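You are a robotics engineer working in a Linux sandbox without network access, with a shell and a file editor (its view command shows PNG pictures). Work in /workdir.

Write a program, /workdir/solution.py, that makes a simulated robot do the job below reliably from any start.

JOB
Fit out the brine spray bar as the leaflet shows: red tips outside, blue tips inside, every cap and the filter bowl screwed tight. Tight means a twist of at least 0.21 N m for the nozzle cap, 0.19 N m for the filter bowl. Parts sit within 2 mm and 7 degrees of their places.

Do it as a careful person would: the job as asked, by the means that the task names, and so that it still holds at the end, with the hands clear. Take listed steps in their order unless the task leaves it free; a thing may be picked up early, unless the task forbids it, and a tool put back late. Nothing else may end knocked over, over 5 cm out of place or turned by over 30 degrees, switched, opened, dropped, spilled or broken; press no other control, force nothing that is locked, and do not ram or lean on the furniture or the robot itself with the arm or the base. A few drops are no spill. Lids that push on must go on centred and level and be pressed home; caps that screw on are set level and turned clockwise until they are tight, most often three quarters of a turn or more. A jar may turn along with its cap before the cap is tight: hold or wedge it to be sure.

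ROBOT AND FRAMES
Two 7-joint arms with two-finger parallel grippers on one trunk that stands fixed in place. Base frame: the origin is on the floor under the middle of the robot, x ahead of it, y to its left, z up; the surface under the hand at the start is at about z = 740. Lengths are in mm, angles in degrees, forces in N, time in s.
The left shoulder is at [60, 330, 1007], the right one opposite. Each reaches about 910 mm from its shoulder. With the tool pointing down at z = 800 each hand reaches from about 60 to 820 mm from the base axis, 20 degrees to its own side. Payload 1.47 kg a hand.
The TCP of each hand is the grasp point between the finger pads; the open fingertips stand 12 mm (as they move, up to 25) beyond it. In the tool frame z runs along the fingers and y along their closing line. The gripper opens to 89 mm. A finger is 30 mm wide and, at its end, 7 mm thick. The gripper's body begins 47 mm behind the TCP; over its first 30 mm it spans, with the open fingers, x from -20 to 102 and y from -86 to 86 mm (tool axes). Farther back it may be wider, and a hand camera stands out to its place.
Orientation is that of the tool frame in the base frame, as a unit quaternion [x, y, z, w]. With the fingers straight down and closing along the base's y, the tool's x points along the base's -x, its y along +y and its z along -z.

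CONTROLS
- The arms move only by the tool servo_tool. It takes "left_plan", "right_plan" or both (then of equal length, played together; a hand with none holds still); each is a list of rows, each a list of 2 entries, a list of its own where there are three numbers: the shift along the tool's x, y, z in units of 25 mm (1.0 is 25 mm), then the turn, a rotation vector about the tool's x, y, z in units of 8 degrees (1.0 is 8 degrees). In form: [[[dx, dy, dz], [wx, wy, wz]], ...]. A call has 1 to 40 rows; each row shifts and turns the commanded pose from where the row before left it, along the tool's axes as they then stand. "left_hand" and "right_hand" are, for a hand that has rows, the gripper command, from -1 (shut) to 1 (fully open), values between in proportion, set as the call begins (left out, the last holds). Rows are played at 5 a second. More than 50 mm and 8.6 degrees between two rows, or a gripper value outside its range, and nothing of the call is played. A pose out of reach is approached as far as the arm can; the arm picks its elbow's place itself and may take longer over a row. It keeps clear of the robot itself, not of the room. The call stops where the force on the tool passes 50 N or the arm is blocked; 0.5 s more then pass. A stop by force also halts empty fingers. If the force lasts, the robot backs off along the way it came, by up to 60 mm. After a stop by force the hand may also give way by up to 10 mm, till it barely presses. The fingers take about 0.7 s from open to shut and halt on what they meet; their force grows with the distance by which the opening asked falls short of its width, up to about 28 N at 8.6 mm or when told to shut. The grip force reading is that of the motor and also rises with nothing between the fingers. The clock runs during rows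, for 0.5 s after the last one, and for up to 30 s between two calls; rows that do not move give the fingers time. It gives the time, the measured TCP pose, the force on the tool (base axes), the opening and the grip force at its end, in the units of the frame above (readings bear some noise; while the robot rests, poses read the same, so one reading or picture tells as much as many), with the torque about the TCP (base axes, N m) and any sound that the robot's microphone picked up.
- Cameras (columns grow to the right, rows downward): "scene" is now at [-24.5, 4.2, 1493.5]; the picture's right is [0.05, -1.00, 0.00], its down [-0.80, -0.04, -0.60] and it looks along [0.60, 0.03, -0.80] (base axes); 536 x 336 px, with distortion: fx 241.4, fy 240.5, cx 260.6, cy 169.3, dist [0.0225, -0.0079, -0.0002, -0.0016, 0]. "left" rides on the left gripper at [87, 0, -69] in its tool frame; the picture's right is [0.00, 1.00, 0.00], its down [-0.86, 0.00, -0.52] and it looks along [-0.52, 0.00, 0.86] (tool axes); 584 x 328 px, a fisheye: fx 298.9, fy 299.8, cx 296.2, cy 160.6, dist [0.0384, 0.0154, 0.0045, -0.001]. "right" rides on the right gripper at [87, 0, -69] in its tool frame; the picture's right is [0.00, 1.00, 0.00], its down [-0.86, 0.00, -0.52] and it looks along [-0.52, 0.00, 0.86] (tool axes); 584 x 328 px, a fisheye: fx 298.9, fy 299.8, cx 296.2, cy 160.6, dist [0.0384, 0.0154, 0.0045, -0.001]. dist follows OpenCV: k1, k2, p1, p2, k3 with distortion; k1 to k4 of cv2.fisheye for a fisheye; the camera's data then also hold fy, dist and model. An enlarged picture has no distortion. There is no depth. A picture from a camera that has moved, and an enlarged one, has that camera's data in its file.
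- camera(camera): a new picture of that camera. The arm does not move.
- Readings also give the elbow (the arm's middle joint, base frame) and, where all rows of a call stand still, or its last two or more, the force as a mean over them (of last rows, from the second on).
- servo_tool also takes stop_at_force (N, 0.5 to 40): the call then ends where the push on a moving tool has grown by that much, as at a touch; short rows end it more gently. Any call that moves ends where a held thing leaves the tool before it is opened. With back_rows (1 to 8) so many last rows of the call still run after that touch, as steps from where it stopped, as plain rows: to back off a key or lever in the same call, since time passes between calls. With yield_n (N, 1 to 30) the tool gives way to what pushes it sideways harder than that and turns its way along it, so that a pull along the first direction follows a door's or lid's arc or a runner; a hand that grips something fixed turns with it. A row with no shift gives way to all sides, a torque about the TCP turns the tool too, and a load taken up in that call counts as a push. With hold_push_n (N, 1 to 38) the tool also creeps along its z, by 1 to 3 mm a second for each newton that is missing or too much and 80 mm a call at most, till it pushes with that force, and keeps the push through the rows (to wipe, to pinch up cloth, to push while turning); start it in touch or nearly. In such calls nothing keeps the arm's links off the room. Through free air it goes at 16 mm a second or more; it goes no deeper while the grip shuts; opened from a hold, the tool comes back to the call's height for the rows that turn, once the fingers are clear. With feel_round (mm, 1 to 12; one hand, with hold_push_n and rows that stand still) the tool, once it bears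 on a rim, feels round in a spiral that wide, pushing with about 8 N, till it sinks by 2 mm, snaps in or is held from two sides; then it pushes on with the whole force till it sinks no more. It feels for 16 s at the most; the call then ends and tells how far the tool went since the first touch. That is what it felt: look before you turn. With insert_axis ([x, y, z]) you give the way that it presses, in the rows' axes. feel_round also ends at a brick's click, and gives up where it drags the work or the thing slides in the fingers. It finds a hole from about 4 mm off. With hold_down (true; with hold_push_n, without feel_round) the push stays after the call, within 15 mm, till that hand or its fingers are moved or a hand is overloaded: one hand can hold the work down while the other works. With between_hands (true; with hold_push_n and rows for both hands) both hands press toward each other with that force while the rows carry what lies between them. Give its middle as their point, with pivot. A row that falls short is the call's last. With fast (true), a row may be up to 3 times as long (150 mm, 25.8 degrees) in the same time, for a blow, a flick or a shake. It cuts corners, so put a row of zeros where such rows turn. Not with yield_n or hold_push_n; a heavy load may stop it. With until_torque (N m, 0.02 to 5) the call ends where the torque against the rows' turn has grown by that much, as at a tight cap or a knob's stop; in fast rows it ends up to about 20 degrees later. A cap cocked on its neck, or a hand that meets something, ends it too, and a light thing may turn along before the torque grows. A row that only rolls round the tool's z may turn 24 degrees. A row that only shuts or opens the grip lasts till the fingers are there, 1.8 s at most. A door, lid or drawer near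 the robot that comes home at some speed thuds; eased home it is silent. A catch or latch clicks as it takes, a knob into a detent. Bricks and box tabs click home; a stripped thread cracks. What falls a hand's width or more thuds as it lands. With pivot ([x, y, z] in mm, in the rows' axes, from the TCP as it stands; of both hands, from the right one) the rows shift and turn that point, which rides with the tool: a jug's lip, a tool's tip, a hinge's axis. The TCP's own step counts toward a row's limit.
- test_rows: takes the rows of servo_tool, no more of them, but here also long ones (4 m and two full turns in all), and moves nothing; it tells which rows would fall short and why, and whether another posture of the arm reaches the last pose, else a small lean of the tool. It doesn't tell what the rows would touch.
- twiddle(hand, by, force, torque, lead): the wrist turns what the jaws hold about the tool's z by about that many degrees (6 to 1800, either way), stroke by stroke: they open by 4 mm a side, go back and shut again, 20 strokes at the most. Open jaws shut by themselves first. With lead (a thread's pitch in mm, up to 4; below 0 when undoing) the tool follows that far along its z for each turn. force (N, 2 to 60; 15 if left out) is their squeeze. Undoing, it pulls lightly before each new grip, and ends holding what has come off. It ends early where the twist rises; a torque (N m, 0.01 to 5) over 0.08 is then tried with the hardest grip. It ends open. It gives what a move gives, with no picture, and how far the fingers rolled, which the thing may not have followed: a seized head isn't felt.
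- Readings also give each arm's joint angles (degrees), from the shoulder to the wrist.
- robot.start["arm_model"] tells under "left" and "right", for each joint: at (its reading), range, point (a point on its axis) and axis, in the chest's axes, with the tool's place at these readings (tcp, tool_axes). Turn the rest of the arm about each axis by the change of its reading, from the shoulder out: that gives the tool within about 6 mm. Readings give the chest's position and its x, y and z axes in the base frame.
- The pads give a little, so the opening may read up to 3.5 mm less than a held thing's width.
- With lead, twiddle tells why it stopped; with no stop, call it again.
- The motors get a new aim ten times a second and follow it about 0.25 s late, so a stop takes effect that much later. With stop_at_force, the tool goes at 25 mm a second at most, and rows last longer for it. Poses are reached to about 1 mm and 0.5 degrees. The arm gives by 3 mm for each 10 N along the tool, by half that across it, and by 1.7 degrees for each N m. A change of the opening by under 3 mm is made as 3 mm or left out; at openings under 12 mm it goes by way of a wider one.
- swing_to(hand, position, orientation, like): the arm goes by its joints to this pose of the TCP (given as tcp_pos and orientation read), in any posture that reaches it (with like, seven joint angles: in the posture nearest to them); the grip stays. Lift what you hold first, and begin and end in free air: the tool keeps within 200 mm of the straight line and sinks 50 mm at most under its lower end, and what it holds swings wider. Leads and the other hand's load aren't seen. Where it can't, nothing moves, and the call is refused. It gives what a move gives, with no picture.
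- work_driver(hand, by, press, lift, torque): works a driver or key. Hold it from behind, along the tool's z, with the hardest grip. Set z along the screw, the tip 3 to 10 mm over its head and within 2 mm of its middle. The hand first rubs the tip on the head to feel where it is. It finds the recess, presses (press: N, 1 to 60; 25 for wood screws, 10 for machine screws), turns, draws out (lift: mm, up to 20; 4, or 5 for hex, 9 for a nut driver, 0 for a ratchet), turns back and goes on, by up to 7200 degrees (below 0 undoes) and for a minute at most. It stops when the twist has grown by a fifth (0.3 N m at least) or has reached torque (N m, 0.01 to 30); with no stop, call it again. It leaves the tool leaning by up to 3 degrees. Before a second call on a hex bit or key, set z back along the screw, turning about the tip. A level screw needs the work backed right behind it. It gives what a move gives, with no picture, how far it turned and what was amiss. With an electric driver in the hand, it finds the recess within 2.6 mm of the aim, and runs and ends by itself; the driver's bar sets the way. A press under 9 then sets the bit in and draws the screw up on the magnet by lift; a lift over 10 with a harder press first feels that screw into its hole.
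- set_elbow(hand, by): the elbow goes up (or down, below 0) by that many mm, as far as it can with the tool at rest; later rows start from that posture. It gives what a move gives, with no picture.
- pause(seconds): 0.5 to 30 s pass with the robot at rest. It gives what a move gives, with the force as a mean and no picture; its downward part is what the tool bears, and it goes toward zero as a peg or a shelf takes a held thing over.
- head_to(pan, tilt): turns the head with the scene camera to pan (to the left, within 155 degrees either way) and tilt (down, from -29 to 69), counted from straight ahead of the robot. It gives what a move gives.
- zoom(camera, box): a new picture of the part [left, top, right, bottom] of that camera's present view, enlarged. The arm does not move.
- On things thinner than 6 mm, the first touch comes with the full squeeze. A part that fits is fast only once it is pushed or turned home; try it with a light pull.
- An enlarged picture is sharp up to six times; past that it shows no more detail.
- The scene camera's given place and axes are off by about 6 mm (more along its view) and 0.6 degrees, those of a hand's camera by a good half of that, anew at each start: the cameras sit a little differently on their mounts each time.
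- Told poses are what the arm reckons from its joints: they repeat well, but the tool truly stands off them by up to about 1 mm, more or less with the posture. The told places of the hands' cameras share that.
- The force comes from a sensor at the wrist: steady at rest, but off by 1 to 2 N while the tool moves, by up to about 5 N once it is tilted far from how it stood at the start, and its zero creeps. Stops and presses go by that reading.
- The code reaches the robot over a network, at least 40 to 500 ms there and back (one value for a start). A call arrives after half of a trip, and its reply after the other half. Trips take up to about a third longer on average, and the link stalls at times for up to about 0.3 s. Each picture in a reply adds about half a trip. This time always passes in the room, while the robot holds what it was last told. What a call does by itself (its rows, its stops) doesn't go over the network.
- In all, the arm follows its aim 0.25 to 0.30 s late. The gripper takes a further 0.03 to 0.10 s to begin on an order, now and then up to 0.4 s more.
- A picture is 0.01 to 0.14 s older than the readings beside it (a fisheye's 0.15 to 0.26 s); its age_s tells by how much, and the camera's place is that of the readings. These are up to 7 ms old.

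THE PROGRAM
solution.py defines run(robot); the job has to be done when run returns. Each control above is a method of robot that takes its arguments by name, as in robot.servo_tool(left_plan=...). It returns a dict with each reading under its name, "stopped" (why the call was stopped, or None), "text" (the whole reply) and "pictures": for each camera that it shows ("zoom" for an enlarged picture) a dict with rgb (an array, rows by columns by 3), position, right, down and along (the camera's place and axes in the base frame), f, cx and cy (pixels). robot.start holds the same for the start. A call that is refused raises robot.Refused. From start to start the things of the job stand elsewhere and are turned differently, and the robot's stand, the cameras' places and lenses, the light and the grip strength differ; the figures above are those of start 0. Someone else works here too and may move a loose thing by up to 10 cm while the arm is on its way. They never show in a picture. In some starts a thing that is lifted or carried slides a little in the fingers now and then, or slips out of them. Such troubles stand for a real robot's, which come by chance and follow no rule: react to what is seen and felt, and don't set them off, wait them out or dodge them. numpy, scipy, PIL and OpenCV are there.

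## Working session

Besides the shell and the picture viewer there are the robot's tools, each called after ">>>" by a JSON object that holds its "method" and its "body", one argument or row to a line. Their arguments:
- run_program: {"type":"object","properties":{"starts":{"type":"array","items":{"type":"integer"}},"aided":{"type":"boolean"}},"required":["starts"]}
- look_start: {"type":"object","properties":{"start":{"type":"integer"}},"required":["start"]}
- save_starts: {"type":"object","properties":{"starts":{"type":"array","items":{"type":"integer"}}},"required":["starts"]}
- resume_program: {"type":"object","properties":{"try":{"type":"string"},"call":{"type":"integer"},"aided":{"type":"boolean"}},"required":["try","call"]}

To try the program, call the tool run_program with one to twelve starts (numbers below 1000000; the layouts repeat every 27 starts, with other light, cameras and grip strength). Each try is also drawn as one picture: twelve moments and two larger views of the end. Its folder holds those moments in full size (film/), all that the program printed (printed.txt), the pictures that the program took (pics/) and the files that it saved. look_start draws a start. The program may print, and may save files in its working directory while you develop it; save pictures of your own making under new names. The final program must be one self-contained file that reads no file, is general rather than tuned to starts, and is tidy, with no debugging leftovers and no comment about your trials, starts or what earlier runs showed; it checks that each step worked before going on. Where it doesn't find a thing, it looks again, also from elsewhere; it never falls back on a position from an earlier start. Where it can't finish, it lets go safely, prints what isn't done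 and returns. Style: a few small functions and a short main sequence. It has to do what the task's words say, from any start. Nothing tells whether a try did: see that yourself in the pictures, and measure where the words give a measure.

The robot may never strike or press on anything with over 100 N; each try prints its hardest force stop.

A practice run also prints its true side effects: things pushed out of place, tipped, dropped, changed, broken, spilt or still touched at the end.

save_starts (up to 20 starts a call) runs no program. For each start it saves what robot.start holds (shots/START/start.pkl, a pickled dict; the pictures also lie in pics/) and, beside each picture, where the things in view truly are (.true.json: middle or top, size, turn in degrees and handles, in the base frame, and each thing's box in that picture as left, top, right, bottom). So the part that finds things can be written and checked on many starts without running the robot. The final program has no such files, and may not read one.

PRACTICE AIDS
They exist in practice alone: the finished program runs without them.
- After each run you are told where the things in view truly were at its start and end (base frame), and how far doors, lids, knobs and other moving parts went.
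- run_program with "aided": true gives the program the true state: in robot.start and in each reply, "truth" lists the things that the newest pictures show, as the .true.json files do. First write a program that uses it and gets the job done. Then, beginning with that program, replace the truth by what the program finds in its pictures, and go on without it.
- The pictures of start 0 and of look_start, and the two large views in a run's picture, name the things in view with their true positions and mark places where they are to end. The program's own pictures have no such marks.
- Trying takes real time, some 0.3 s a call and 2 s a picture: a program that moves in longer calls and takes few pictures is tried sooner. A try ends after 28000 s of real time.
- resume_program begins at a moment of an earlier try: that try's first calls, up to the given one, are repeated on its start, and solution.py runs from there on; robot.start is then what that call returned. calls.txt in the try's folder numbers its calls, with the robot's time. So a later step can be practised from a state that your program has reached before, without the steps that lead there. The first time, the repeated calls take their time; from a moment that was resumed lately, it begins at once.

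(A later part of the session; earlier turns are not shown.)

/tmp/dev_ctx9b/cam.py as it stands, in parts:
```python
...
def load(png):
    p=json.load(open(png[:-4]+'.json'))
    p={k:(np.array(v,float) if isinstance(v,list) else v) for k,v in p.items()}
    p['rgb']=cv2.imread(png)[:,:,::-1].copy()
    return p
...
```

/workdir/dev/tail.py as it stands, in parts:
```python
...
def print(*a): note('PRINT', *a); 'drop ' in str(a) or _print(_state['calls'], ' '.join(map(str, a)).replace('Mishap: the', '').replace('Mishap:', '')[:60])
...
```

>>> {"method": "run_program", "body": {
  "starts": [20,21,22,23,24,25,26,137,140,143]
}}

```text
start 20: the program ran to its end; ended at 1828 s after 939 calls; force stops 0; side effects: none; picture: runs/049_start20/film.png
truly, at the start (base frame, mm): tip strainer middle [589.0, 138.0, 754.0], turned -11.0 degrees; red spray tip middle [369.0, -253.0, 749.0], turned -17.0 degrees; tip strainer middle [397.0, 202.0, 754.0], turned -94.0 degrees; tip strainer middle [373.0, 84.0, 754.0], turned 21.0 degrees; blue spray tip middle [422.0, -318.0, 749.0], turned -1.0 degrees; tip strainer middle [563.0, 220.0, 754.0], turned 180.0 degrees; filter screen middle [371.0, -129.0, 770.0], turned 90.0 degrees; nozzle cap middle [384.0, 296.0, 748.0], turned 148.0 degrees; nozzle cap middle [489.0, 326.0, 748.0], turned 68.0 degrees; nozzle cap middle [369.0, -182.0, 748.0], turned 21.0 degrees; nozzle cap middle [489.0, -366.0, 748.0], turned -118.0 degrees; filter bowl middle [445.0, -84.0, 765.0], turned 23.0 degrees; strainer block middle [440.0, 70.0, 749.0], turned -90.0 degrees; leaflet middle [759.0, 6.0, 873.0], turned -100.0 degrees
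truly, at the end (base frame, mm): tip strainer middle [550.0, -185.0, 802.0], turned 0.0 degrees; red spray tip middle [550.0, -26.0, 825.0], turned -22.0 degrees; tip strainer middle [550.0, -105.0, 802.0], turned -93.0 degrees; blue spray tip middle [550.0, -185.0, 825.0], turned -178.0 degrees; tip strainer middle [550.0, -265.0, 802.0], turned 44.0 degrees; blue spray tip middle [550.0, -105.0, 825.0], turned -16.0 degrees; tip strainer middle [550.0, -26.0, 802.0], turned -176.0 degrees; red spray tip middle [550.0, -265.0, 825.0], turned 109.0 degrees; filter screen middle [550.0, 70.0, 822.0], turned 100.0 degrees; nozzle cap middle [550.0, -105.0, 814.0], turned -128.0 degrees; nozzle cap middle [550.0, -25.0, 814.0], turned 156.0 degrees; nozzle cap middle [550.0, -185.0, 814.0], turned 173.0 degrees; nozzle cap middle [550.0, -265.0, 814.0], turned 103.0 degrees; filter bowl middle [550.0, 70.0, 826.0], turned 81.0 degrees
Mishap: the filter bowl slipped out of the fingers.

start 21: the program ran to its end; ended at 1622 s after 854 calls; force stops 0; side effects: none; picture: runs/049_start21/film.png
truly, at the start (base frame, mm): tip strainer middle [363.0, 302.0, 754.0], turned -2.0 degrees; red spray tip middle [707.0, 76.0, 749.0], turned 111.0 degrees; tip strainer middle [453.0, 504.0, 754.0], turned -135.0 degrees; blue spray tip middle [391.0, -144.0, 749.0], turned 35.0 degrees; tip strainer middle [519.0, 46.0, 754.0], turned -174.0 degrees; blue spray tip middle [449.0, -144.0, 749.0], turned -7.0 degrees; tip strainer middle [436.0, 152.0, 754.0], turned 104.0 degrees; red spray tip middle [634.0, 153.0, 749.0], turned -46.0 degrees; filter screen middle [465.0, 413.0, 770.0], turned 101.0 degrees; nozzle cap middle [656.0, 296.0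, 748.0], turned -100.0 degrees; nozzle cap middle [482.0, 128.0, 748.0], turned -57.0 degrees; nozzle cap middle [506.0, -62.0, 748.0], turned 90.0 degrees; nozzle cap middle [443.0, -227.0, 748.0], turned 18.0 degrees; filter bowl middle [452.0, 26.0, 765.0], turned 38.0 degrees; strainer block middle [490.0, 270.0, 749.0], turned -90.0 degrees
truly, at the end (base frame, mm): tip strainer middle [601.0, 95.0, 802.0], turned -2.0 degrees; red spray tip middle [600.0, -65.0, 825.0], turned 96.0 degrees; tip strainer middle [600.0, 175.0, 802.0], turned -127.0 degrees; blue spray tip middle [600.0, 95.0, 825.0], turned 176.0 degrees; tip strainer middle [600.0, -66.0, 802.0], turned -173.0 degrees; blue spray tip middle [600.0, 14.0, 825.0], turned 0.0 degrees; tip strainer middle [600.0, 15.0, 802.0], turned 133.0 degrees; filter screen middle [600.0, 269.0, 822.0], turned 101.0 degrees; nozzle cap middle [600.0, 175.0, 814.0], turned 69.0 degrees; nozzle cap middle [600.0, 95.0, 814.0], turned 134.0 degrees; nozzle cap middle [600.0, 15.0, 814.0], turned -107.0 degrees; nozzle cap middle [600.0, -65.0, 814.0], turned -120.0 degrees; filter bowl middle [600.0, 270.0, 826.0], turned -86.0 degrees
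Mishap: the blue tip slipped out of the fingers.

start 22: the program ran to its end; ended at 1894 s after 843 calls; force stops 0; side effects: none; picture: runs/049_start22/film.png
truly, at the start (base frame, mm): tip strainer middle [591.0, 310.0, 754.0], turned 102.0 degrees; red spray tip middle [693.0, -132.0, 749.0], turned 19.0 degrees; tip strainer middle [499.0, -12.0, 754.0], turned -66.0 degrees; blue spray tip middle [711.0, -231.0, 749.0], turned -133.0 degrees; tip strainer middle [676.0, 274.0, 754.0], turned 3.0 degrees; blue spray tip middle [475.0, 184.0, 749.0], turned -67.0 degrees; tip strainer middle [493.0, 58.0, 754.0], turned -159.0 degrees; red spray tip middle [747.0, -271.0, 749.0], turned -14.0 degrees; filter screen middle [407.0, 121.0, 770.0], turned 101.0 degrees; nozzle cap middle [604.0, 211.0, 748.0], turned 76.0 degrees; nozzle cap middle [650.0, 418.0, 748.0], turned 12.0 degrees; nozzle cap middle [617.0, -430.0, 748.0], turned -79.0 degrees; nozzle cap middle [612.0, -312.0, 748.0], turned -137.0 degrees; filter bowl middle [521.0, 396.0, 765.0], turned -79.0 degrees; strainer block middle [540.0, 170.0, 749.0], turned -90.0 degrees
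truly, at the end (base frame, mm): tip strainer middle [651.0, 75.0, 802.0], turned 120.0 degrees; red spray tip middle [650.0, 75.0, 825.0], turned 131.0 degrees; tip strainer middle [650.0, -165.0, 802.0], turned -80.0 degrees; blue spray tip middle [650.0, -86.0, 824.0], turned -135.0 degrees; tip strainer middle [650.0, -6.0, 802.0], turned -8.0 degrees; blue spray tip middle [650.0, -6.0, 825.0], turned -79.0 degrees; tip strainer middle [650.0, -85.0, 802.0], turned -170.0 degrees; red spray tip middle [650.0, -165.0, 825.0], turned -15.0 degrees; filter screen middle [651.0, 170.0, 822.0], turned 111.0 degrees; nozzle cap middle [650.0, -5.0, 814.0], turned -131.0 degrees; nozzle cap middle [650.0, 75.0, 814.0], turned 160.0 degrees; nozzle cap middle [650.0, -165.0, 814.0], turned 97.0 degrees; nozzle cap middle [650.0, -85.0, 814.0], turned 46.0 degrees; filter bowl middle [650.0, 170.0, 826.0], turned 105.0 degrees
Mishap: there is no room to set the red tip down.

start 23: the program ran to its end; ended at 1588 s after 787 calls; force stops 0; side effects: none; picture: runs/049_start23/film.png
truly, at the start (base frame, mm): tip strainer middle [744.0, 363.0, 754.0], turned -170.0 degrees; red spray tip middle [580.0, -189.0, 749.0], turned -72.0 degrees; tip strainer middle [540.0, 200.0, 754.0], turned -7.0 degrees; blue spray tip middle [740.0, -211.0, 749.0], turned -151.0 degrees; tip strainer middle [641.0, 378.0, 754.0], turned -136.0 degrees; blue spray tip middle [639.0, 292.0, 749.0], turned -110.0 degrees; tip strainer middle [648.0, -61.0, 754.0], turned 93.0 degrees; red spray tip middle [606.0, 96.0, 749.0], turned 61.0 degrees; filter screen middle [483.0, 235.0, 770.0], turned 57.0 degrees; nozzle cap middle [538.0, 449.0, 748.0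], turned -51.0 degrees; nozzle cap middle [752.0, 483.0, 748.0], turned 108.0 degrees; nozzle cap middle [749.0, -110.0, 748.0], turned -48.0 degrees; nozzle cap middle [593.0, -143.0, 748.0], turned 171.0 degrees; filter bowl middle [510.0, -72.0, 765.0], turned 37.0 degrees; strainer block middle [590.0, 220.0, 749.0], turned -90.0 degrees
truly, at the end (base frame, mm): tip strainer middle [700.0, 45.0, 802.0], turned -170.0 degrees; red spray tip middle [700.0, -115.0, 825.0], turned -88.0 degrees; tip strainer middle [700.0, -35.0, 802.0], turned -54.0 degrees; blue spray tip middle [700.0, -36.0, 825.0], turned -149.0 degrees; tip strainer middle [700.0, 124.0, 802.0], turned -133.0 degrees; blue spray tip middle [700.0, 45.0, 825.0], turned -117.0 degrees; tip strainer middle [700.0, -115.0, 802.0], turned 161.0 degrees; red spray tip middle [701.0, 125.0, 825.0], turned 44.0 degrees; filter screen middle [701.0, 220.0, 822.0], turned 57.0 degrees; nozzle cap middle [700.0, 45.0, 814.0], turned 88.0 degrees; nozzle cap middle [700.0, 125.0, 814.0], turned -63.0 degrees; nozzle cap middle [700.0, -35.0, 814.0], turned 140.0 degrees; nozzle cap middle [700.0, -115.0, 814.0], turned -6.0 degrees; filter bowl middle [700.0, 220.0, 826.0], turned -136.0 degrees
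Mishap: the cap is not between the fingers.

start 24: the program ran to its end; ended at 1924 s after 905 calls; force stops 0; side effects: none; picture: runs/049_start24/film.png
truly, at the start (base frame, mm): tip strainer middle [809.0, 178.0, 754.0], turned -100.0 degrees; red spray tip middle [757.0, 183.0, 749.0], turned 155.0 degrees; tip strainer middle [651.0, 41.0, 754.0], turned -15.0 degrees; blue spray tip middle [569.0, -363.0, 749.0], turned -52.0 degrees; tip strainer middle [748.0, 243.0, 754.0], turned -111.0 degrees; blue spray tip middle [708.0, -404.0, 749.0], turned -171.0 degrees; tip strainer middle [584.0, -41.0, 754.0], turned -1.0 degrees; red spray tip middle [508.0, -150.0, 749.0], turned -141.0 degrees; filter screen middle [534.0, 203.0, 770.0], turned -117.0 degrees; nozzle cap middle [706.0, 191.0, 748.0], turned -107.0 degrees; nozzle cap middle [513.0, 2.0, 748.0], turned -167.0 degrees; nozzle cap middle [576.0, -229.0, 748.0], turned 164.0 degrees; nozzle cap middle [629.0, -65.0, 748.0], turned -61.0 degrees; filter bowl middle [573.0, 319.0, 765.0], turned -18.0 degrees; strainer block middle [590.0, 120.0, 749.0], turned -90.0 degrees
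truly, at the end (base frame, mm): tip strainer middle [700.0, -215.0, 802.0], turned -162.0 degrees; red spray tip middle [700.0, 25.0, 825.0], turned 139.0 degrees; tip strainer middle [700.0, -55.0, 802.0], turned 49.0 degrees; blue spray tip middle [700.0, -136.0, 825.0], turned -57.0 degrees; tip strainer middle [700.0, 25.0, 802.0], turned 138.0 degrees; blue spray tip middle [700.0, -55.0, 825.0], turned -166.0 degrees; tip strainer middle [700.0, -135.0, 802.0], turned -56.0 degrees; red spray tip middle [700.0, -215.0, 825.0], turned -159.0 degrees; filter screen middle [700.0, 120.0, 822.0], turned -117.0 degrees; nozzle cap middle [700.0, 25.0, 814.0], turned 12.0 degrees; nozzle cap middle [700.0, -55.0, 814.0], turned 3.0 degrees; nozzle cap middle [700.0, -215.0, 814.0], turned 122.0 degrees; nozzle cap middle [700.0, -135.0, 814.0], turned 70.0 degrees; filter bowl middle [700.0, 120.0, 826.0], turned -96.0 degrees
Mishap: the cap slipped out of the fingers.
Mishap: the cap slipped out of the fingers.

start 25: the program ran to its end; ended at 1677 s after 806 calls; force stops 0; side effects: none; picture: runs/049_start25/film.png
truly, at the start (base frame, mm): tip strainer middle [567.0, 221.0, 754.0], turned -3.0 degrees; red spray tip middle [517.0, -171.0, 749.0], turned -72.0 degrees; tip strainer middle [342.0, 365.0, 754.0], turned -142.0 degrees; blue spray tip middle [509.0, 16.0, 749.0], turned 2.0 degrees; tip strainer middle [347.0, -158.0, 754.0], turned 34.0 degrees; blue spray tip middle [515.0, -421.0, 749.0], turned -109.0 degrees; tip strainer middle [400.0, -81.0, 754.0], turned 59.0 degrees; red spray tip middle [404.0, -131.0, 749.0], turned -75.0 degrees; filter screen middle [337.0, 199.0, 770.0], turned -100.0 degrees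; nozzle cap middle [615.0, 311.0, 748.0], turned 151.0 degrees; nozzle cap middle [595.0, 154.0, 748.0], turned 6.0 degrees; nozzle cap middle [530.0, -345.0, 748.0], turned -127.0 degrees; nozzle cap middle [653.0, -345.0, 748.0], turned -51.0 degrees; filter bowl middle [398.0, 272.0, 765.0], turned -21.0 degrees; strainer block middle [440.0, 120.0, 749.0], turned -90.0 degrees; leaflet middle [800.0, -78.0, 873.0], turned -106.0 degrees
truly, at the end (base frame, mm): tip strainer middle [550.0, -56.0, 802.0], turned 4.0 degrees; red spray tip middle [550.0, -215.0, 825.0], turned -129.0 degrees; tip strainer middle [550.0, 24.0, 802.0], turned -130.0 degrees; blue spray tip middle [550.0, -55.0, 825.0], turned -34.0 degrees; tip strainer middle [550.0, -215.0, 802.0], turned 46.0 degrees; blue spray tip middle [550.0, -135.0, 825.0], turned -110.0 degrees; tip strainer middle [550.0, -136.0, 802.0], turned 63.0 degrees; red spray tip middle [550.0, 25.0, 825.0], turned -72.0 degrees; filter screen middle [550.0, 120.0, 822.0], turned -100.0 degrees; nozzle cap middle [550.0, 25.0, 814.0], turned -40.0 degrees; nozzle cap middle [550.0, -55.0, 814.0], turned -173.0 degrees; nozzle cap middle [550.0, -135.0, 814.0], turned 67.0 degrees; nozzle cap middle [550.0, -215.0, 814.0], turned -153.0 degrees; filter bowl middle [550.0, 120.0, 826.0], turned 163.0 degrees
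Mishap: the blue tip is not between the fingers.

start 26: the program ran to its end; ended at 2019 s after 923 calls; force stops 0; side effects: none; picture: runs/049_start26/film.png
truly, at the start (base frame, mm): tip strainer middle [446.0, 51.0, 754.0], turned -153.0 degrees; tip strainer middle [386.0, 111.0, 754.0], turned -60.0 degrees; blue spray tip middle [349.0, 135.0, 749.0], turned -46.0 degrees; tip strainer middle [564.0, -11.0, 746.0], turned 179.0 degrees; blue spray tip middle [654.0, -395.0, 749.0], turned 118.0 degrees; tip strainer middle [436.0, -12.0, 754.0], turned 50.0 degrees; red spray tip middle [418.0, -308.0, 749.0], turned -41.0 degrees; filter screen middle [627.0, 398.0, 770.0], turned -79.0 degrees; nozzle cap middle [420.0, 372.0, 748.0], turned -42.0 degrees; nozzle cap middle [708.0, 273.0, 748.0], turned -160.0 degrees; nozzle cap middle [707.0, -239.0, 748.0], turned -21.0 degrees; nozzle cap middle [685.0, 11.0, 748.0], turned 23.0 degrees; filter bowl middle [410.0, 208.0, 765.0], turned 33.0 degrees; strainer block middle [490.0, 170.0, 749.0], turned -90.0 degrees
truly, at the end (base frame, mm): tip strainer middle [600.0, -5.0, 802.0], turned -150.0 degrees; red spray tip middle [600.0, 75.0, 825.0], turned -178.0 degrees; tip strainer middle [600.0, 75.0, 802.0], turned -60.0 degrees; blue spray tip middle [600.0, -5.0, 825.0], turned -50.0 degrees; tip strainer middle [600.0, -85.0, 802.0], turned 147.0 degrees; blue spray tip middle [600.0, -85.0, 824.0], turned 109.0 degrees; tip strainer middle [600.0, -166.0, 802.0], turned 46.0 degrees; red spray tip middle [600.0, -165.0, 825.0], turned -47.0 degrees; filter screen middle [600.0, 169.0, 822.0], turned -69.0 degrees; nozzle cap middle [600.0, 75.0, 814.0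], turned 100.0 degrees; nozzle cap middle [600.0, -5.0, 814.0], turned 102.0 degrees; nozzle cap middle [600.0, -165.0, 814.0], turned -179.0 degrees; nozzle cap middle [600.0, -85.0, 814.0], turned 148.0 degrees; filter bowl middle [600.0, 170.0, 826.0], turned -65.0 degrees
Mishap: the strainer is not between the fingers.
Mishap: the right hand did not get to where it was sent.
Mishap: the strainer slipped out of the fingers.

start 137: the program ran to its end; ended at 1647 s after 846 calls; force stops 0; side effects: none; picture: runs/049_start137/film.png
truly, at the start (base frame, mm): tip strainer middle [460.0, 189.0, 754.0], turned -37.0 degrees; red spray tip middle [598.0, -393.0, 749.0], turned 166.0 degrees; tip strainer middle [542.0, -122.0, 754.0], turned -123.0 degrees; blue spray tip middle [614.0, 161.0, 749.0], turned -151.0 degrees; tip strainer middle [440.0, -142.0, 754.0], turned -127.0 degrees; blue spray tip middle [638.0, -315.0, 749.0], turned 115.0 degrees; tip strainer middle [700.0, -151.0, 754.0], turned 112.0 degrees; red spray tip middle [485.0, -257.0, 749.0], turned -125.0 degrees; filter screen middle [606.0, -44.0, 770.0], turned 101.0 degrees; nozzle cap middle [761.0, 232.0, 748.0], turned -7.0 degrees; nozzle cap middle [505.0, 292.0, 748.0], turned 131.0 degrees; nozzle cap middle [650.0, -378.0, 748.0], turned -74.0 degrees; nozzle cap middle [594.0, -156.0, 748.0], turned 111.0 degrees; filter bowl middle [596.0, 354.0, 765.0], turned 49.0 degrees; strainer block middle [540.0, 120.0, 749.0], turned -90.0 degrees
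truly, at the end (base frame, mm): tip strainer middle [650.0, 24.0, 802.0], turned -38.0 degrees; red spray tip middle [650.0, -215.0, 825.0], turned 163.0 degrees; tip strainer middle [649.0, -215.0, 802.0], turned 167.0 degrees; blue spray tip middle [650.0, -135.0, 825.0], turned -178.0 degrees; tip strainer middle [650.0, -135.0, 802.0], turned -138.0 degrees; blue spray tip middle [650.0, -55.0, 825.0], turned 103.0 degrees; tip strainer middle [650.0, -55.0, 802.0], turned 100.0 degrees; red spray tip middle [651.0, 24.0, 825.0], turned -128.0 degrees; filter screen middle [650.0, 120.0, 822.0], turned 91.0 degrees; nozzle cap middle [650.0, -55.0, 814.0], turned 167.0 degrees; nozzle cap middle [650.0, 25.0, 814.0], turned -55.0 degrees; nozzle cap middle [650.0, -215.0, 814.0], turned 179.0 degrees; nozzle cap middle [650.0, -135.0, 814.0], turned -160.0 degrees; filter bowl middle [650.0, 120.0, 826.0], turned 164.0 degrees
Mishap: the strainer is not between the fingers.
Mishap: the strainer slipped out of the fingers.

start 140: the program ran to its end; ended at 1825 s after 785 calls; force stops 0; side effects: none; picture: runs/049_start140/film.png
truly, at the start (base frame, mm): tip strainer middle [547.0, 318.0, 754.0], turned 90.0 degrees; red spray tip middle [458.0, 124.0, 749.0], turned -176.0 degrees; tip strainer middle [584.0, 385.0, 754.0], turned -132.0 degrees; blue spray tip middle [583.0, -36.0, 749.0], turned -7.0 degrees; tip strainer middle [588.0, 245.0, 754.0], turned -128.0 degrees; blue spray tip middle [519.0, -165.0, 749.0], turned -119.0 degrees; tip strainer middle [578.0, -153.0, 754.0], turned 142.0 degrees; red spray tip middle [467.0, -117.0, 749.0], turned -81.0 degrees; filter screen middle [431.0, -13.0, 770.0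], turned -74.0 degrees; nozzle cap middle [485.0, 206.0, 748.0], turned -95.0 degrees; nozzle cap middle [475.0, 71.0, 748.0], turned 77.0 degrees; nozzle cap middle [702.0, -141.0, 748.0], turned -103.0 degrees; nozzle cap middle [586.0, -321.0, 748.0], turned 30.0 degrees; filter bowl middle [693.0, 168.0, 765.0], turned 127.0 degrees; strainer block middle [540.0, 120.0, 749.0], turned -90.0 degrees
truly, at the end (base frame, mm): tip strainer middle [651.0, -55.0, 802.0], turned 88.0 degrees; red spray tip middle [650.0, 25.0, 825.0], turned 170.0 degrees; tip strainer middle [650.0, 24.0, 802.0], turned -119.0 degrees; blue spray tip middle [650.0, -56.0, 825.0], turned -9.0 degrees; tip strainer middle [650.0, -136.0, 802.0], turned -138.0 degrees; blue spray tip middle [650.0, -135.0, 825.0], turned -125.0 degrees; tip strainer middle [649.0, -215.0, 802.0], turned 128.0 degrees; red spray tip middle [650.0, -215.0, 825.0], turned -94.0 degrees; filter screen middle [651.0, 120.0, 822.0], turned -74.0 degrees; nozzle cap middle [650.0, 25.0, 814.0], turned 14.0 degrees; nozzle cap middle [650.0, -55.0, 814.0], turned -152.0 degrees; nozzle cap middle [650.0, -135.0, 814.0], turned 70.0 degrees; nozzle cap middle [650.0, -215.0, 814.0], turned -139.0 degrees; filter bowl middle [650.0, 120.0, 826.0], turned -111.0 degrees

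start 143: the program ran to its end; ended at 1590 s after 818 calls; force stops 0; side effects: none; picture: runs/049_start143/film.png
truly, at the start (base frame, mm): tip strainer middle [513.0, 43.0, 754.0], turned -92.0 degrees; red spray tip middle [690.0, -317.0, 749.0], turned 18.0 degrees; tip strainer middle [820.0, 146.0, 754.0], turned 4.0 degrees; blue spray tip middle [579.0, -413.0, 749.0], turned -12.0 degrees; tip strainer middle [532.0, 168.0, 754.0], turned -146.0 degrees; tip strainer middle [645.0, -28.0, 754.0], turned 22.0 degrees; red spray tip middle [758.0, -408.0, 749.0], turned -155.0 degrees; filter screen middle [579.0, -51.0, 770.0], turned 134.0 degrees; nozzle cap middle [607.0, 346.0, 748.0], turned -158.0 degrees; nozzle cap middle [552.0, 321.0, 748.0], turned -169.0 degrees; nozzle cap middle [646.0, -157.0, 748.0], turned 142.0 degrees; nozzle cap middle [747.0, -292.0, 748.0], turned -93.0 degrees; filter bowl middle [528.0, -144.0, 765.0], turned 162.0 degrees; strainer block middle [590.0, 120.0, 749.0], turned -90.0 degrees
truly, at the end (base frame, mm): tip strainer middle [699.0, -135.0, 802.0], turned -85.0 degrees; red spray tip middle [700.0, 24.0, 825.0], turned 118.0 degrees; tip strainer middle [700.0, -216.0, 802.0], turned -59.0 degrees; blue spray tip middle [700.0, -135.0, 825.0], turned -18.0 degrees; tip strainer middle [700.0, 24.0, 802.0], turned -148.0 degrees; tip strainer middle [700.0, -55.0, 802.0], turned -32.0 degrees; red spray tip middle [700.0, -216.0, 825.0], turned -164.0 degrees; filter screen middle [700.0, 120.0, 822.0], turned 125.0 degrees; nozzle cap middle [700.0, 25.0, 814.0], turned -20.0 degrees; nozzle cap middle [700.0, -55.0, 814.0], turned -2.0 degrees; nozzle cap middle [700.0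, -135.0, 814.0], turned 51.0 degrees; nozzle cap middle [700.0, -215.0, 814.0], turned 73.0 degrees; filter bowl middle [700.0, 120.0, 826.0], turned 3.0 degrees
Mishap: the strainer is not between the fingers.
```

```bash
cd /workdir && md5sum solution.py && ls runs/049_start21 && ls runs/049_start21/pics | wc -l && ls runs/049_start21/pics | tail -8 && tail -32 runs/049_start21/calls.txt | cut -c1-260; cat /tmp/ins.py | head -40
```

```text
16dcdf8cee6220420fef747f7ddbc3b4  solution.py
calls.txt
film
film.png
pics
printed.txt
solution.py
230
858_zoom.json
858_zoom.png
868_zoom.json
868_zoom.png
878_zoom.json
878_zoom.png
914_zoom.json
914_zoom.png
823 1520.3 s servo_tool
824 1521.5 s servo_tool
825 1529.3 s servo_tool
826 1531.3 s servo_tool
827 1539.3 s servo_tool
828 1541.1 s servo_tool
829 1548.7 s servo_tool
830 1550.3 s servo_tool
831 1558.3 s servo_tool
832 1560.0 s servo_tool
833 1567.6 s servo_tool
834 1569.6 s servo_tool
835 1577.6 s servo_tool
836 1578.8 s servo_tool
837 1586.4 s servo_tool
838 1587.6 s servo_tool
839 1595.6 s servo_tool
840 1597.3 s servo_tool
841 1598.8 s servo_tool
842 1600.0 s servo_tool
843 1603.5 s servo_tool
844 1605.2 s servo_tool
845 1607.3 s servo_tool
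846 1608.5 s servo_tool
847 1609.9 s servo_tool
848 1611.6 s servo_tool
849 1612.7 s servo_tool
850 1613.8 s servo_tool
851 1615.6 s servo_tool
852 1615.7 s zoom
853 1617.2 s servo_tool
854 1622.3 s servo_tool
# ins.py RUN:kind ... : the inspection pictures of a kind
import sys,re; sys.path.insert(0,'dev')
from lib import *
tiles=[]
for a in sys.argv[1:]:
    name,kind=a.split(':'); r=Run(name)
    for l in open(r.dir+'/log.txt'):
        m=re.search(rf'^ *(\d+) .*inspect \w+ {kind} (\d+) -> True',l)
        if m:
            im=cv2.resize(bgr(r.view(int(m[1]))),(240,240),interpolation=cv2.INTER_AREA); cv2.putText(im,f'{r.start} {m[2]}',(3,18),0,.6,(0,0,255),2); tiles.append(im)
tiles+= [np.zeros((240,240,3),np.uint8)]*(-len(tiles)%6)
cv2.imwrite('v/a.png',np.vstack([np.hstack(tiles[i:i+6]) for i in range(0,len(tiles),6)]))
```

View /workdir/runs/049_start21/film.png

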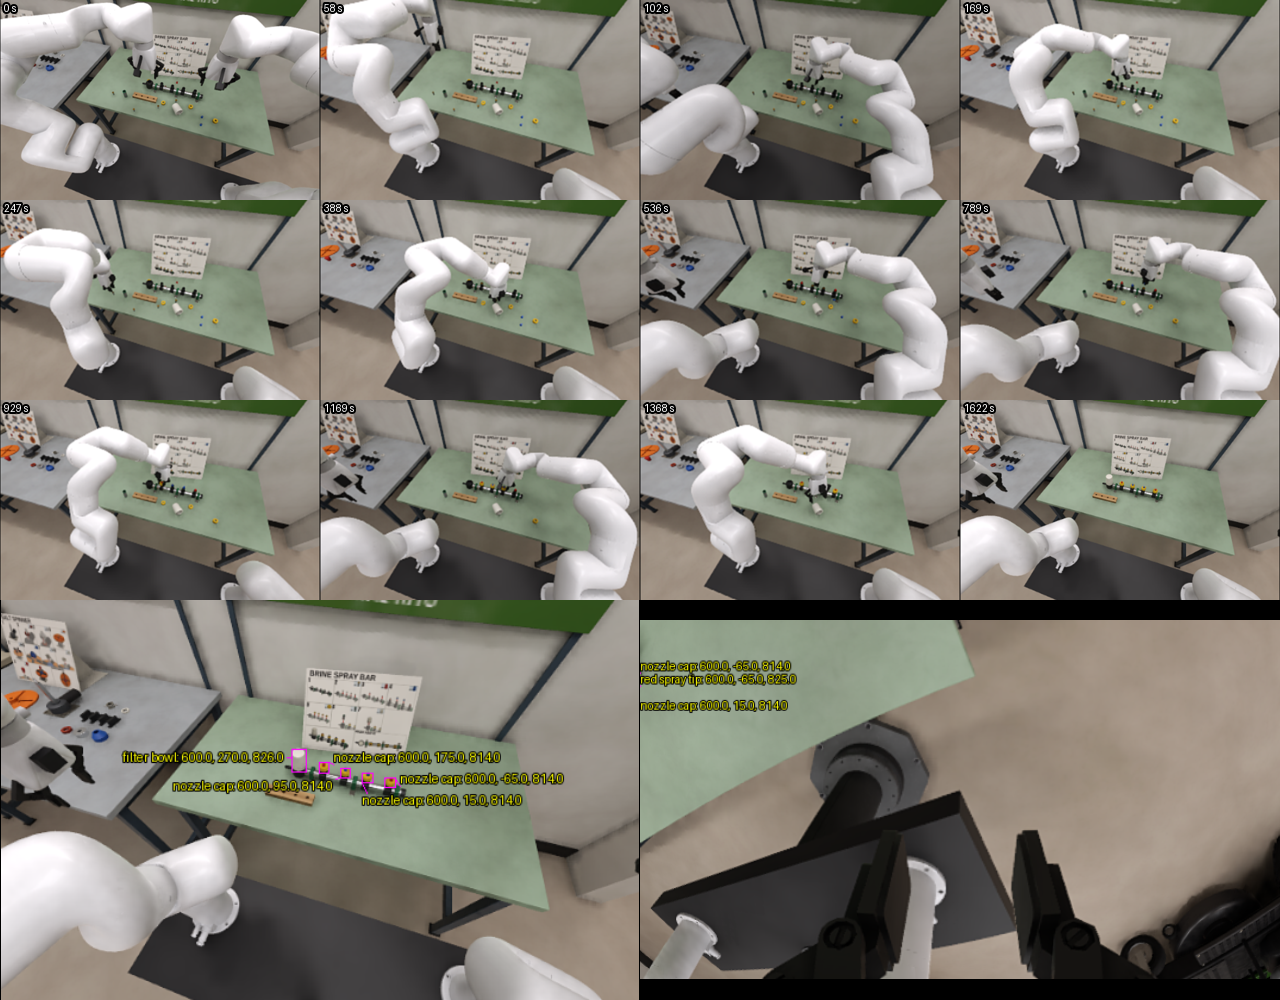

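View /workdir/runs/049_start143/film.png

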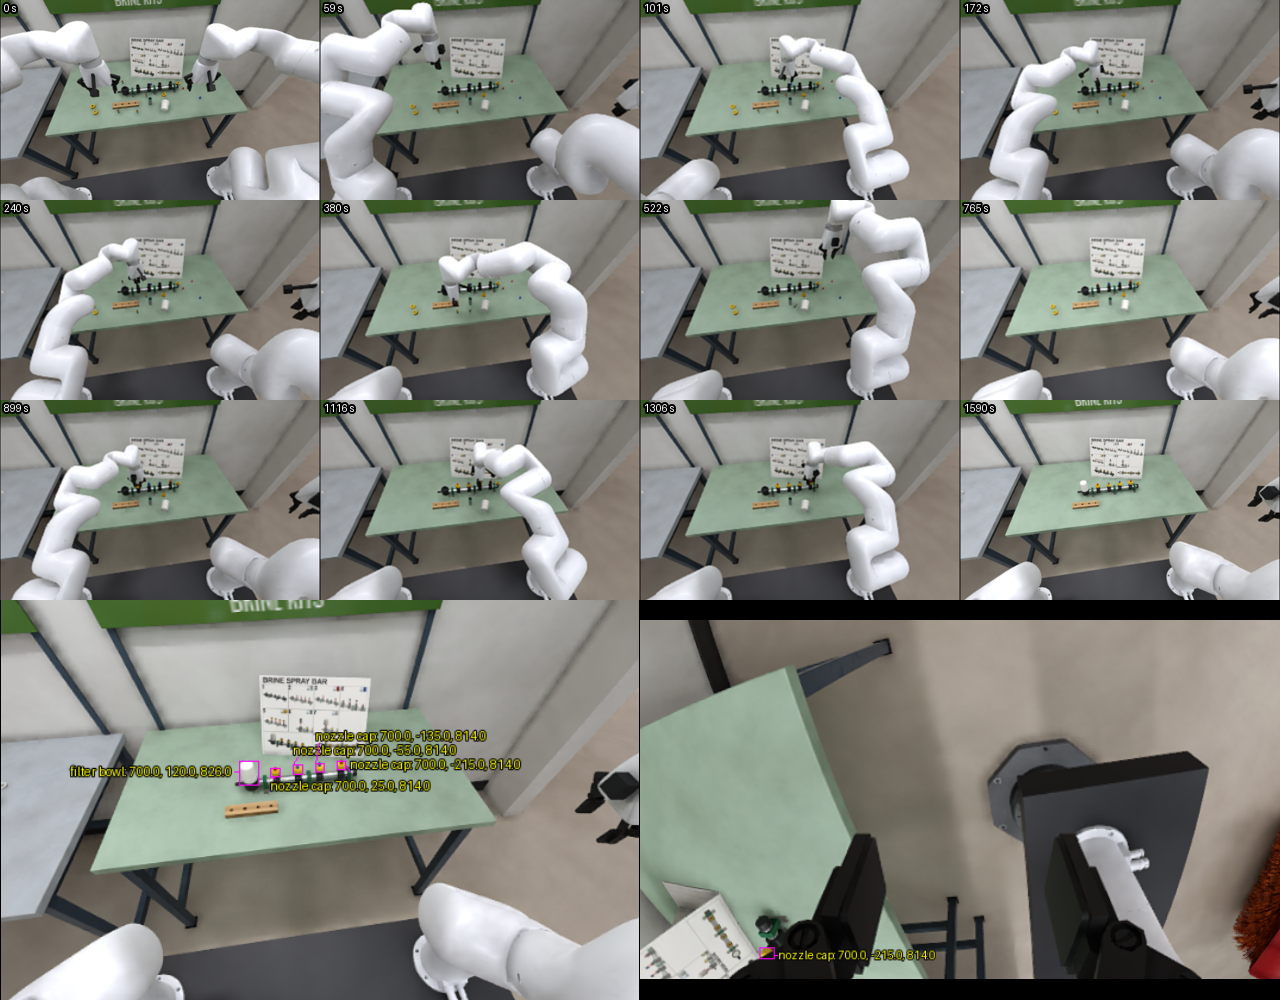

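```bash
cd /workdir && export OMP_NUM_THREADS=1 && cat runs/049_start21/pics/914_zoom.json | head -c 700; echo; rm -f v/a.png; cat > /tmp/lastcaps.py <<'E'
import json,glob,cv2,numpy as np
heads={20:(550,70),21:(600,270),22:(650,170),23:(700,220),24:(700,120),25:(550,120),26:(600,170),137:(650,120),140:(650,120),143:(700,120)}
rows=[]
for s,(x,y) in heads.items():
    js=sorted(glob.glob(f'runs/049_start{s}/pics/*_zoom.json'),key=lambda p:int(p.split('/')[-1].split('_')[0]))
    tiles=[]
    for u,z in ((0,826),(95,818),(175,818),(255,818),(335,818)):
        p=np.array([x,y-u,z]); best=None
        for j in js:
            d=json.load(open(j)); pos=np.array(d['position']); A=np.array([d[k] for k in('right','down','along')])
            l=A@(p-pos)
            if l[2]>0 and np.hypot(*l[:2])<14 and l[2]<230: best=j
        im=cv2.resize(cv2.imread(best[:-4]+'png'),(150,150),interpolation=cv2.INTER_AREA)
        cv2.putText(im,f'{s} u{u}',(3,14),0,.45,(0,0,255),1); tiles.append(im)
    rows.append(np.hstack(tiles))
cv2.imwrite('v/a.png',np.hstack([np.vstack(rows[:5]),np.vstack(rows[5:])]))
E
python3 /tmp/lastcaps.py; for d in runs/049_*; do echo $d $(grep -c . $d/printed.txt) $(grep -c "Not done" $d/printed.txt) $(cmp $d/solution.py solution.py && echo same); done
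```

```text
{"position": [684.3, 286.4, 920.7], "right": [0.2008, -0.9796, -0.0018], "down": [-0.8392, -0.173, 0.5156], "along": [-0.5054, -0.1021, -0.8568], "f": 561.0, "cx": 291.1, "cy": 209.2, "age_s": 0.184}
runs/049_start137 2 0 same
runs/049_start140 0 0 same
runs/049_start143 1 0 same
runs/049_start20 1 0 same
runs/049_start21 1 0 same
runs/049_start22 1 0 same
runs/049_start23 1 0 same
runs/049_start24 2 0 same
runs/049_start25 1 0 same
runs/049_start26 3 0 same
```

View /workdir/v/a.png

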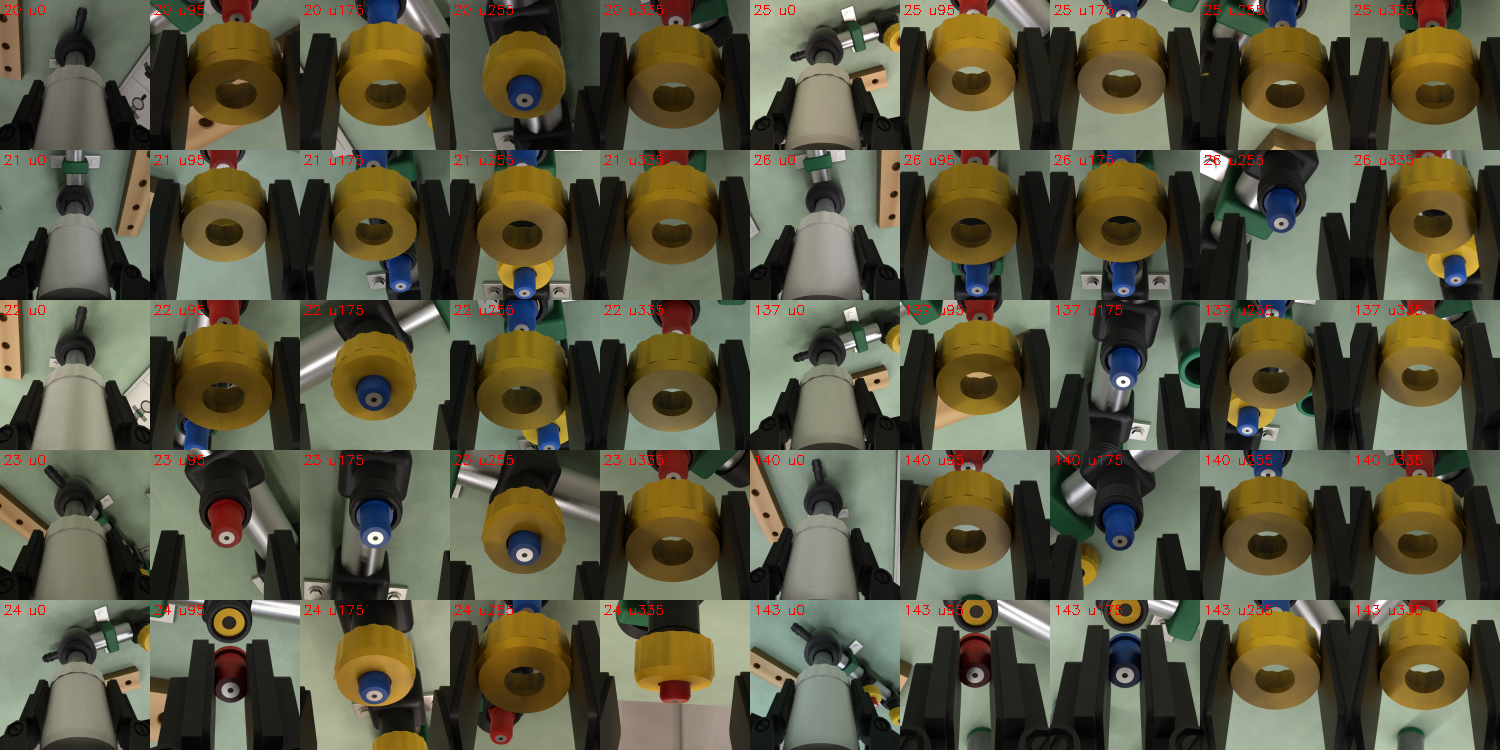

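```bash
cd /workdir && export OMP_NUM_THREADS=1 && rm -f v/a.png; cat > /tmp/lastcaps.py <<'E'
import json,glob,cv2,numpy as np
from PIL import Image
heads={20:(550,70),21:(600,270),22:(650,170),23:(700,220),24:(700,120),25:(550,120),26:(600,170),137:(650,120),140:(650,120),143:(700,120)}
rows=[]
for s,(x,y) in heads.items():
    js=sorted(glob.glob(f'runs/049_start{s}/pics/*_zoom.json'),key=lambda p:int(p.split('/')[-1].split('_')[0]))
    tiles=[]
    for u,z in ((0,826),(95,814),(175,814),(255,814),(335,814)):
        p=np.array([x,y-u,z]); best=None
        for j in js:
            d=json.load(open(j)); pos=np.array(d['position']); A=np.array([d[k] for k in('right','down','along')])
            l=A@(p-pos); w,h=Image.open(j[:-4]+'png').size
            px=np.array([d['cx'],d['cy']])+d['f']*l[:2]/l[2]
            if 0<l[2]<230 and abs(px[0]/w-.5)<.25 and abs(px[1]/h-.5)<.25: best=j
        im=cv2.resize(cv2.imread(best[:-4]+'png'),(150,150),interpolation=cv2.INTER_AREA)
        cv2.putText(im,f'{s} u{u} #'+best.split('/')[-1].split('_')[0],(3,14),0,.45,(0,0,255),1); tiles.append(im)
    rows.append(np.hstack(tiles))
cv2.imwrite('v/a.png',np.hstack([np.vstack(rows[:5]),np.vstack(rows[5:])]))
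E
python3 /tmp/lastcaps.py
```

```text
(no output)
```

View /workdir/v/a.png

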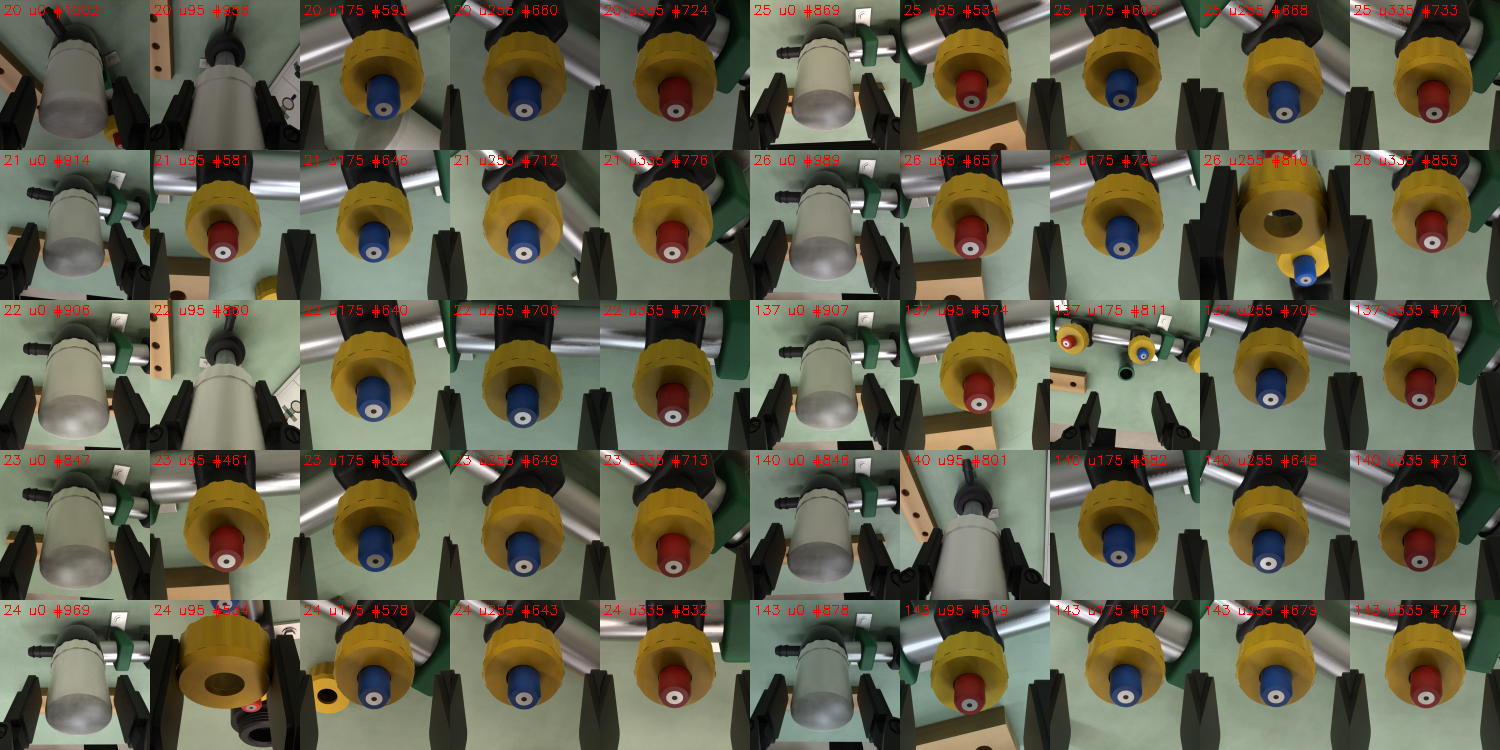

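```bash
cd /workdir && export OMP_NUM_THREADS=1 && for s in 22 26; do echo == $s; cat runs/049_start$s/printed.txt; awk '{print $4}' runs/049_start$s/calls.txt | sort | uniq -c; grep -v "servo_tool$\|zoom$\|test_rows$\|set_elbow$" runs/049_start$s/calls.txt | head -12; done
cat > /tmp/sheet.py <<'E'
import sys,glob,cv2,numpy as np
run,a,b=sys.argv[1],int(sys.argv[2]),int(sys.argv[3])
ps=sorted(glob.glob(f'runs/{run}/pics/*_zoom.png'),key=lambda p:int(p.split('/')[-1].split('_')[0]))
t=[]
for p in ps:
    n=int(p.split('/')[-1].split('_')[0])
    if a<=n<=b:
        im=cv2.resize(cv2.imread(p),(160,160),interpolation=cv2.INTER_AREA); cv2.putText(im,str(n),(3,14),0,.5,(0,0,255),1); t.append(im)
t+=[np.zeros((160,160,3),np.uint8)]*(-len(t)%10)
cv2.imwrite(sys.argv[4],np.vstack([np.hstack(t[i:i+10]) for i in range(0,len(t),10)])); print(len(t))
E
rm -f v/a.png v/b.png; python3 /tmp/sheet.py 049_start26 110 420 v/a.png; python3 /tmp/sheet.py 049_start22 220 440 v/b.png
```

```text
== 22
Mishap: there is no room to set the red tip down.
    688 servo_tool
     11 set_elbow
      4 swing_to
     32 test_rows
    108 zoom
3 9.0 s swing_to
13 38.5 s swing_to
85 200.1 s swing_to
276 581.5 s swing_to
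== 26
Mishap: the strainer is not between the fingers.
Mishap: the right hand did not get to where it was sent.
Mishap: the strainer slipped out of the fingers.
    742 servo_tool
     14 set_elbow
      5 swing_to
     37 test_rows
    125 zoom
12 35.4 s swing_to
83 191.9 s swing_to
194 404.9 s swing_to
314 685.2 s swing_to
473 984.9 s swing_to
50
30
```

View /workdir/v/a.png

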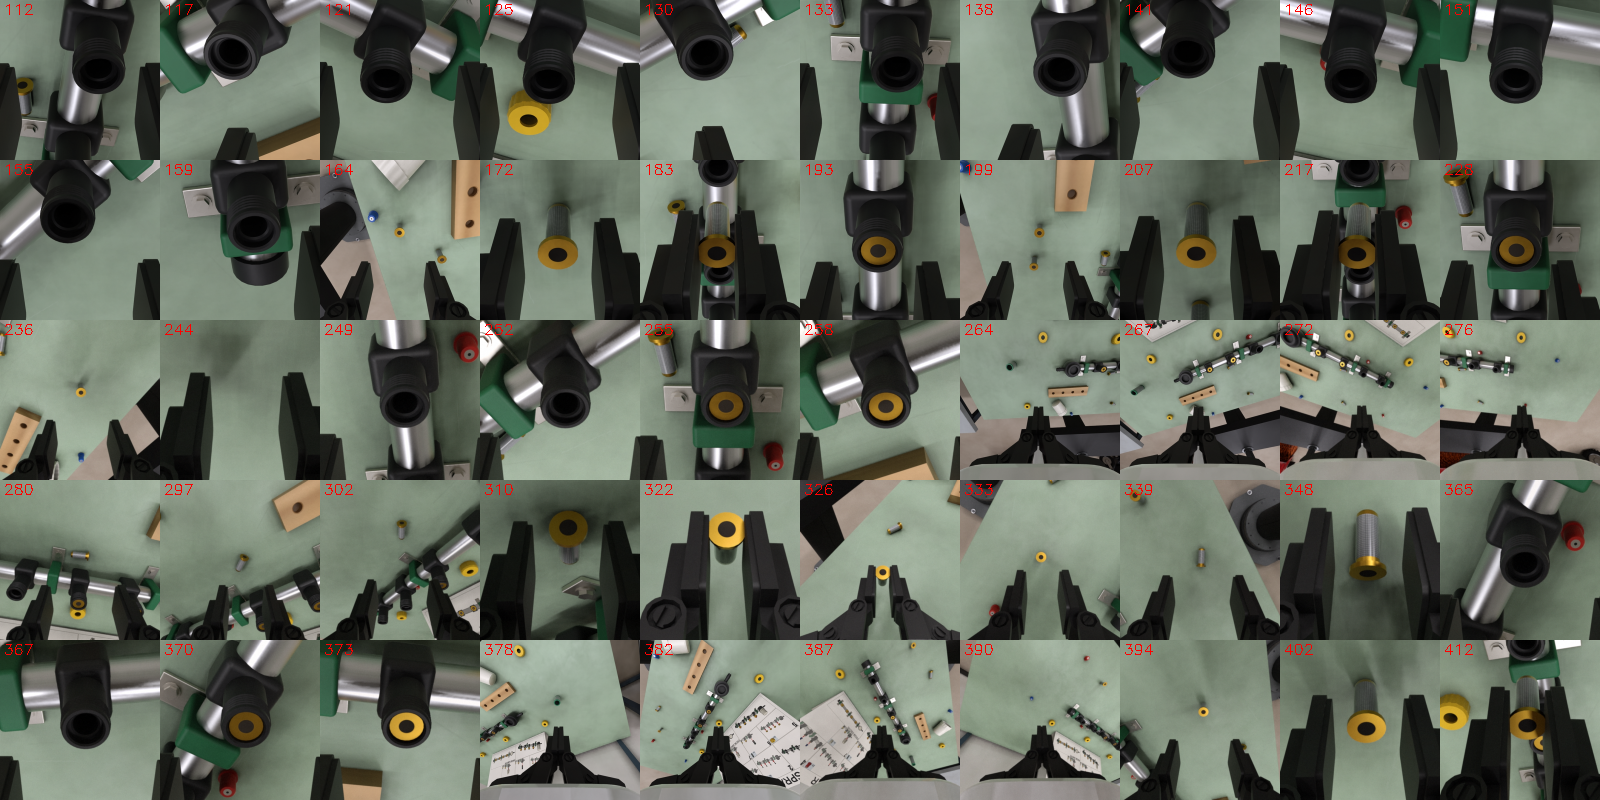

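View /workdir/v/b.png

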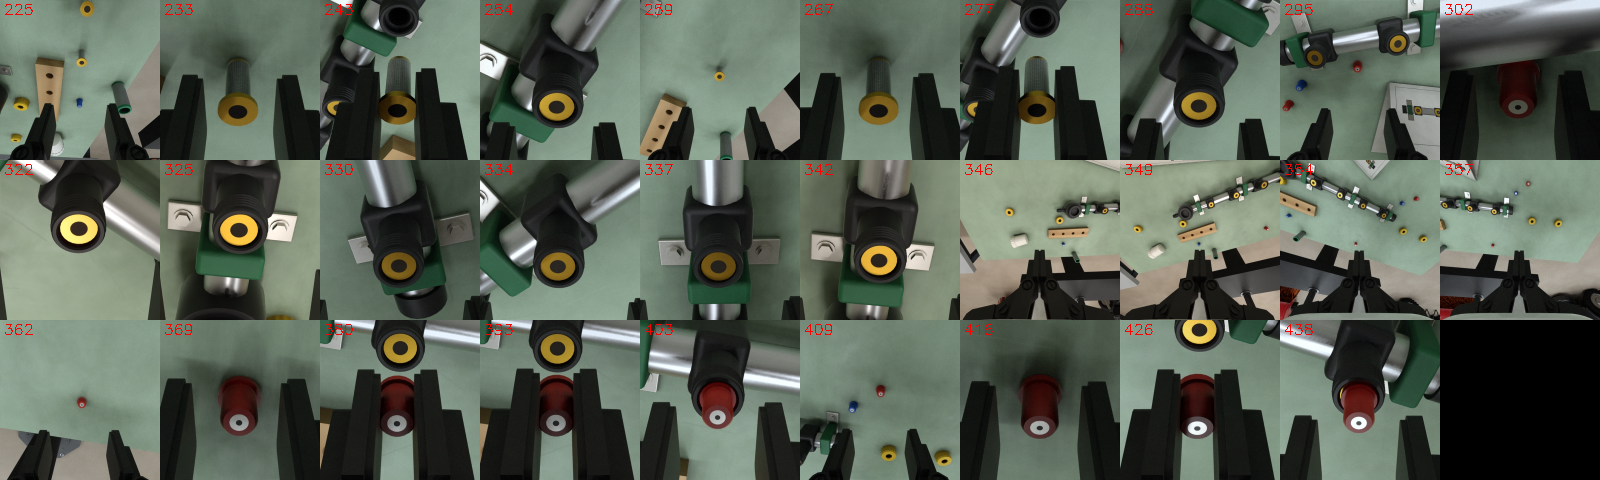

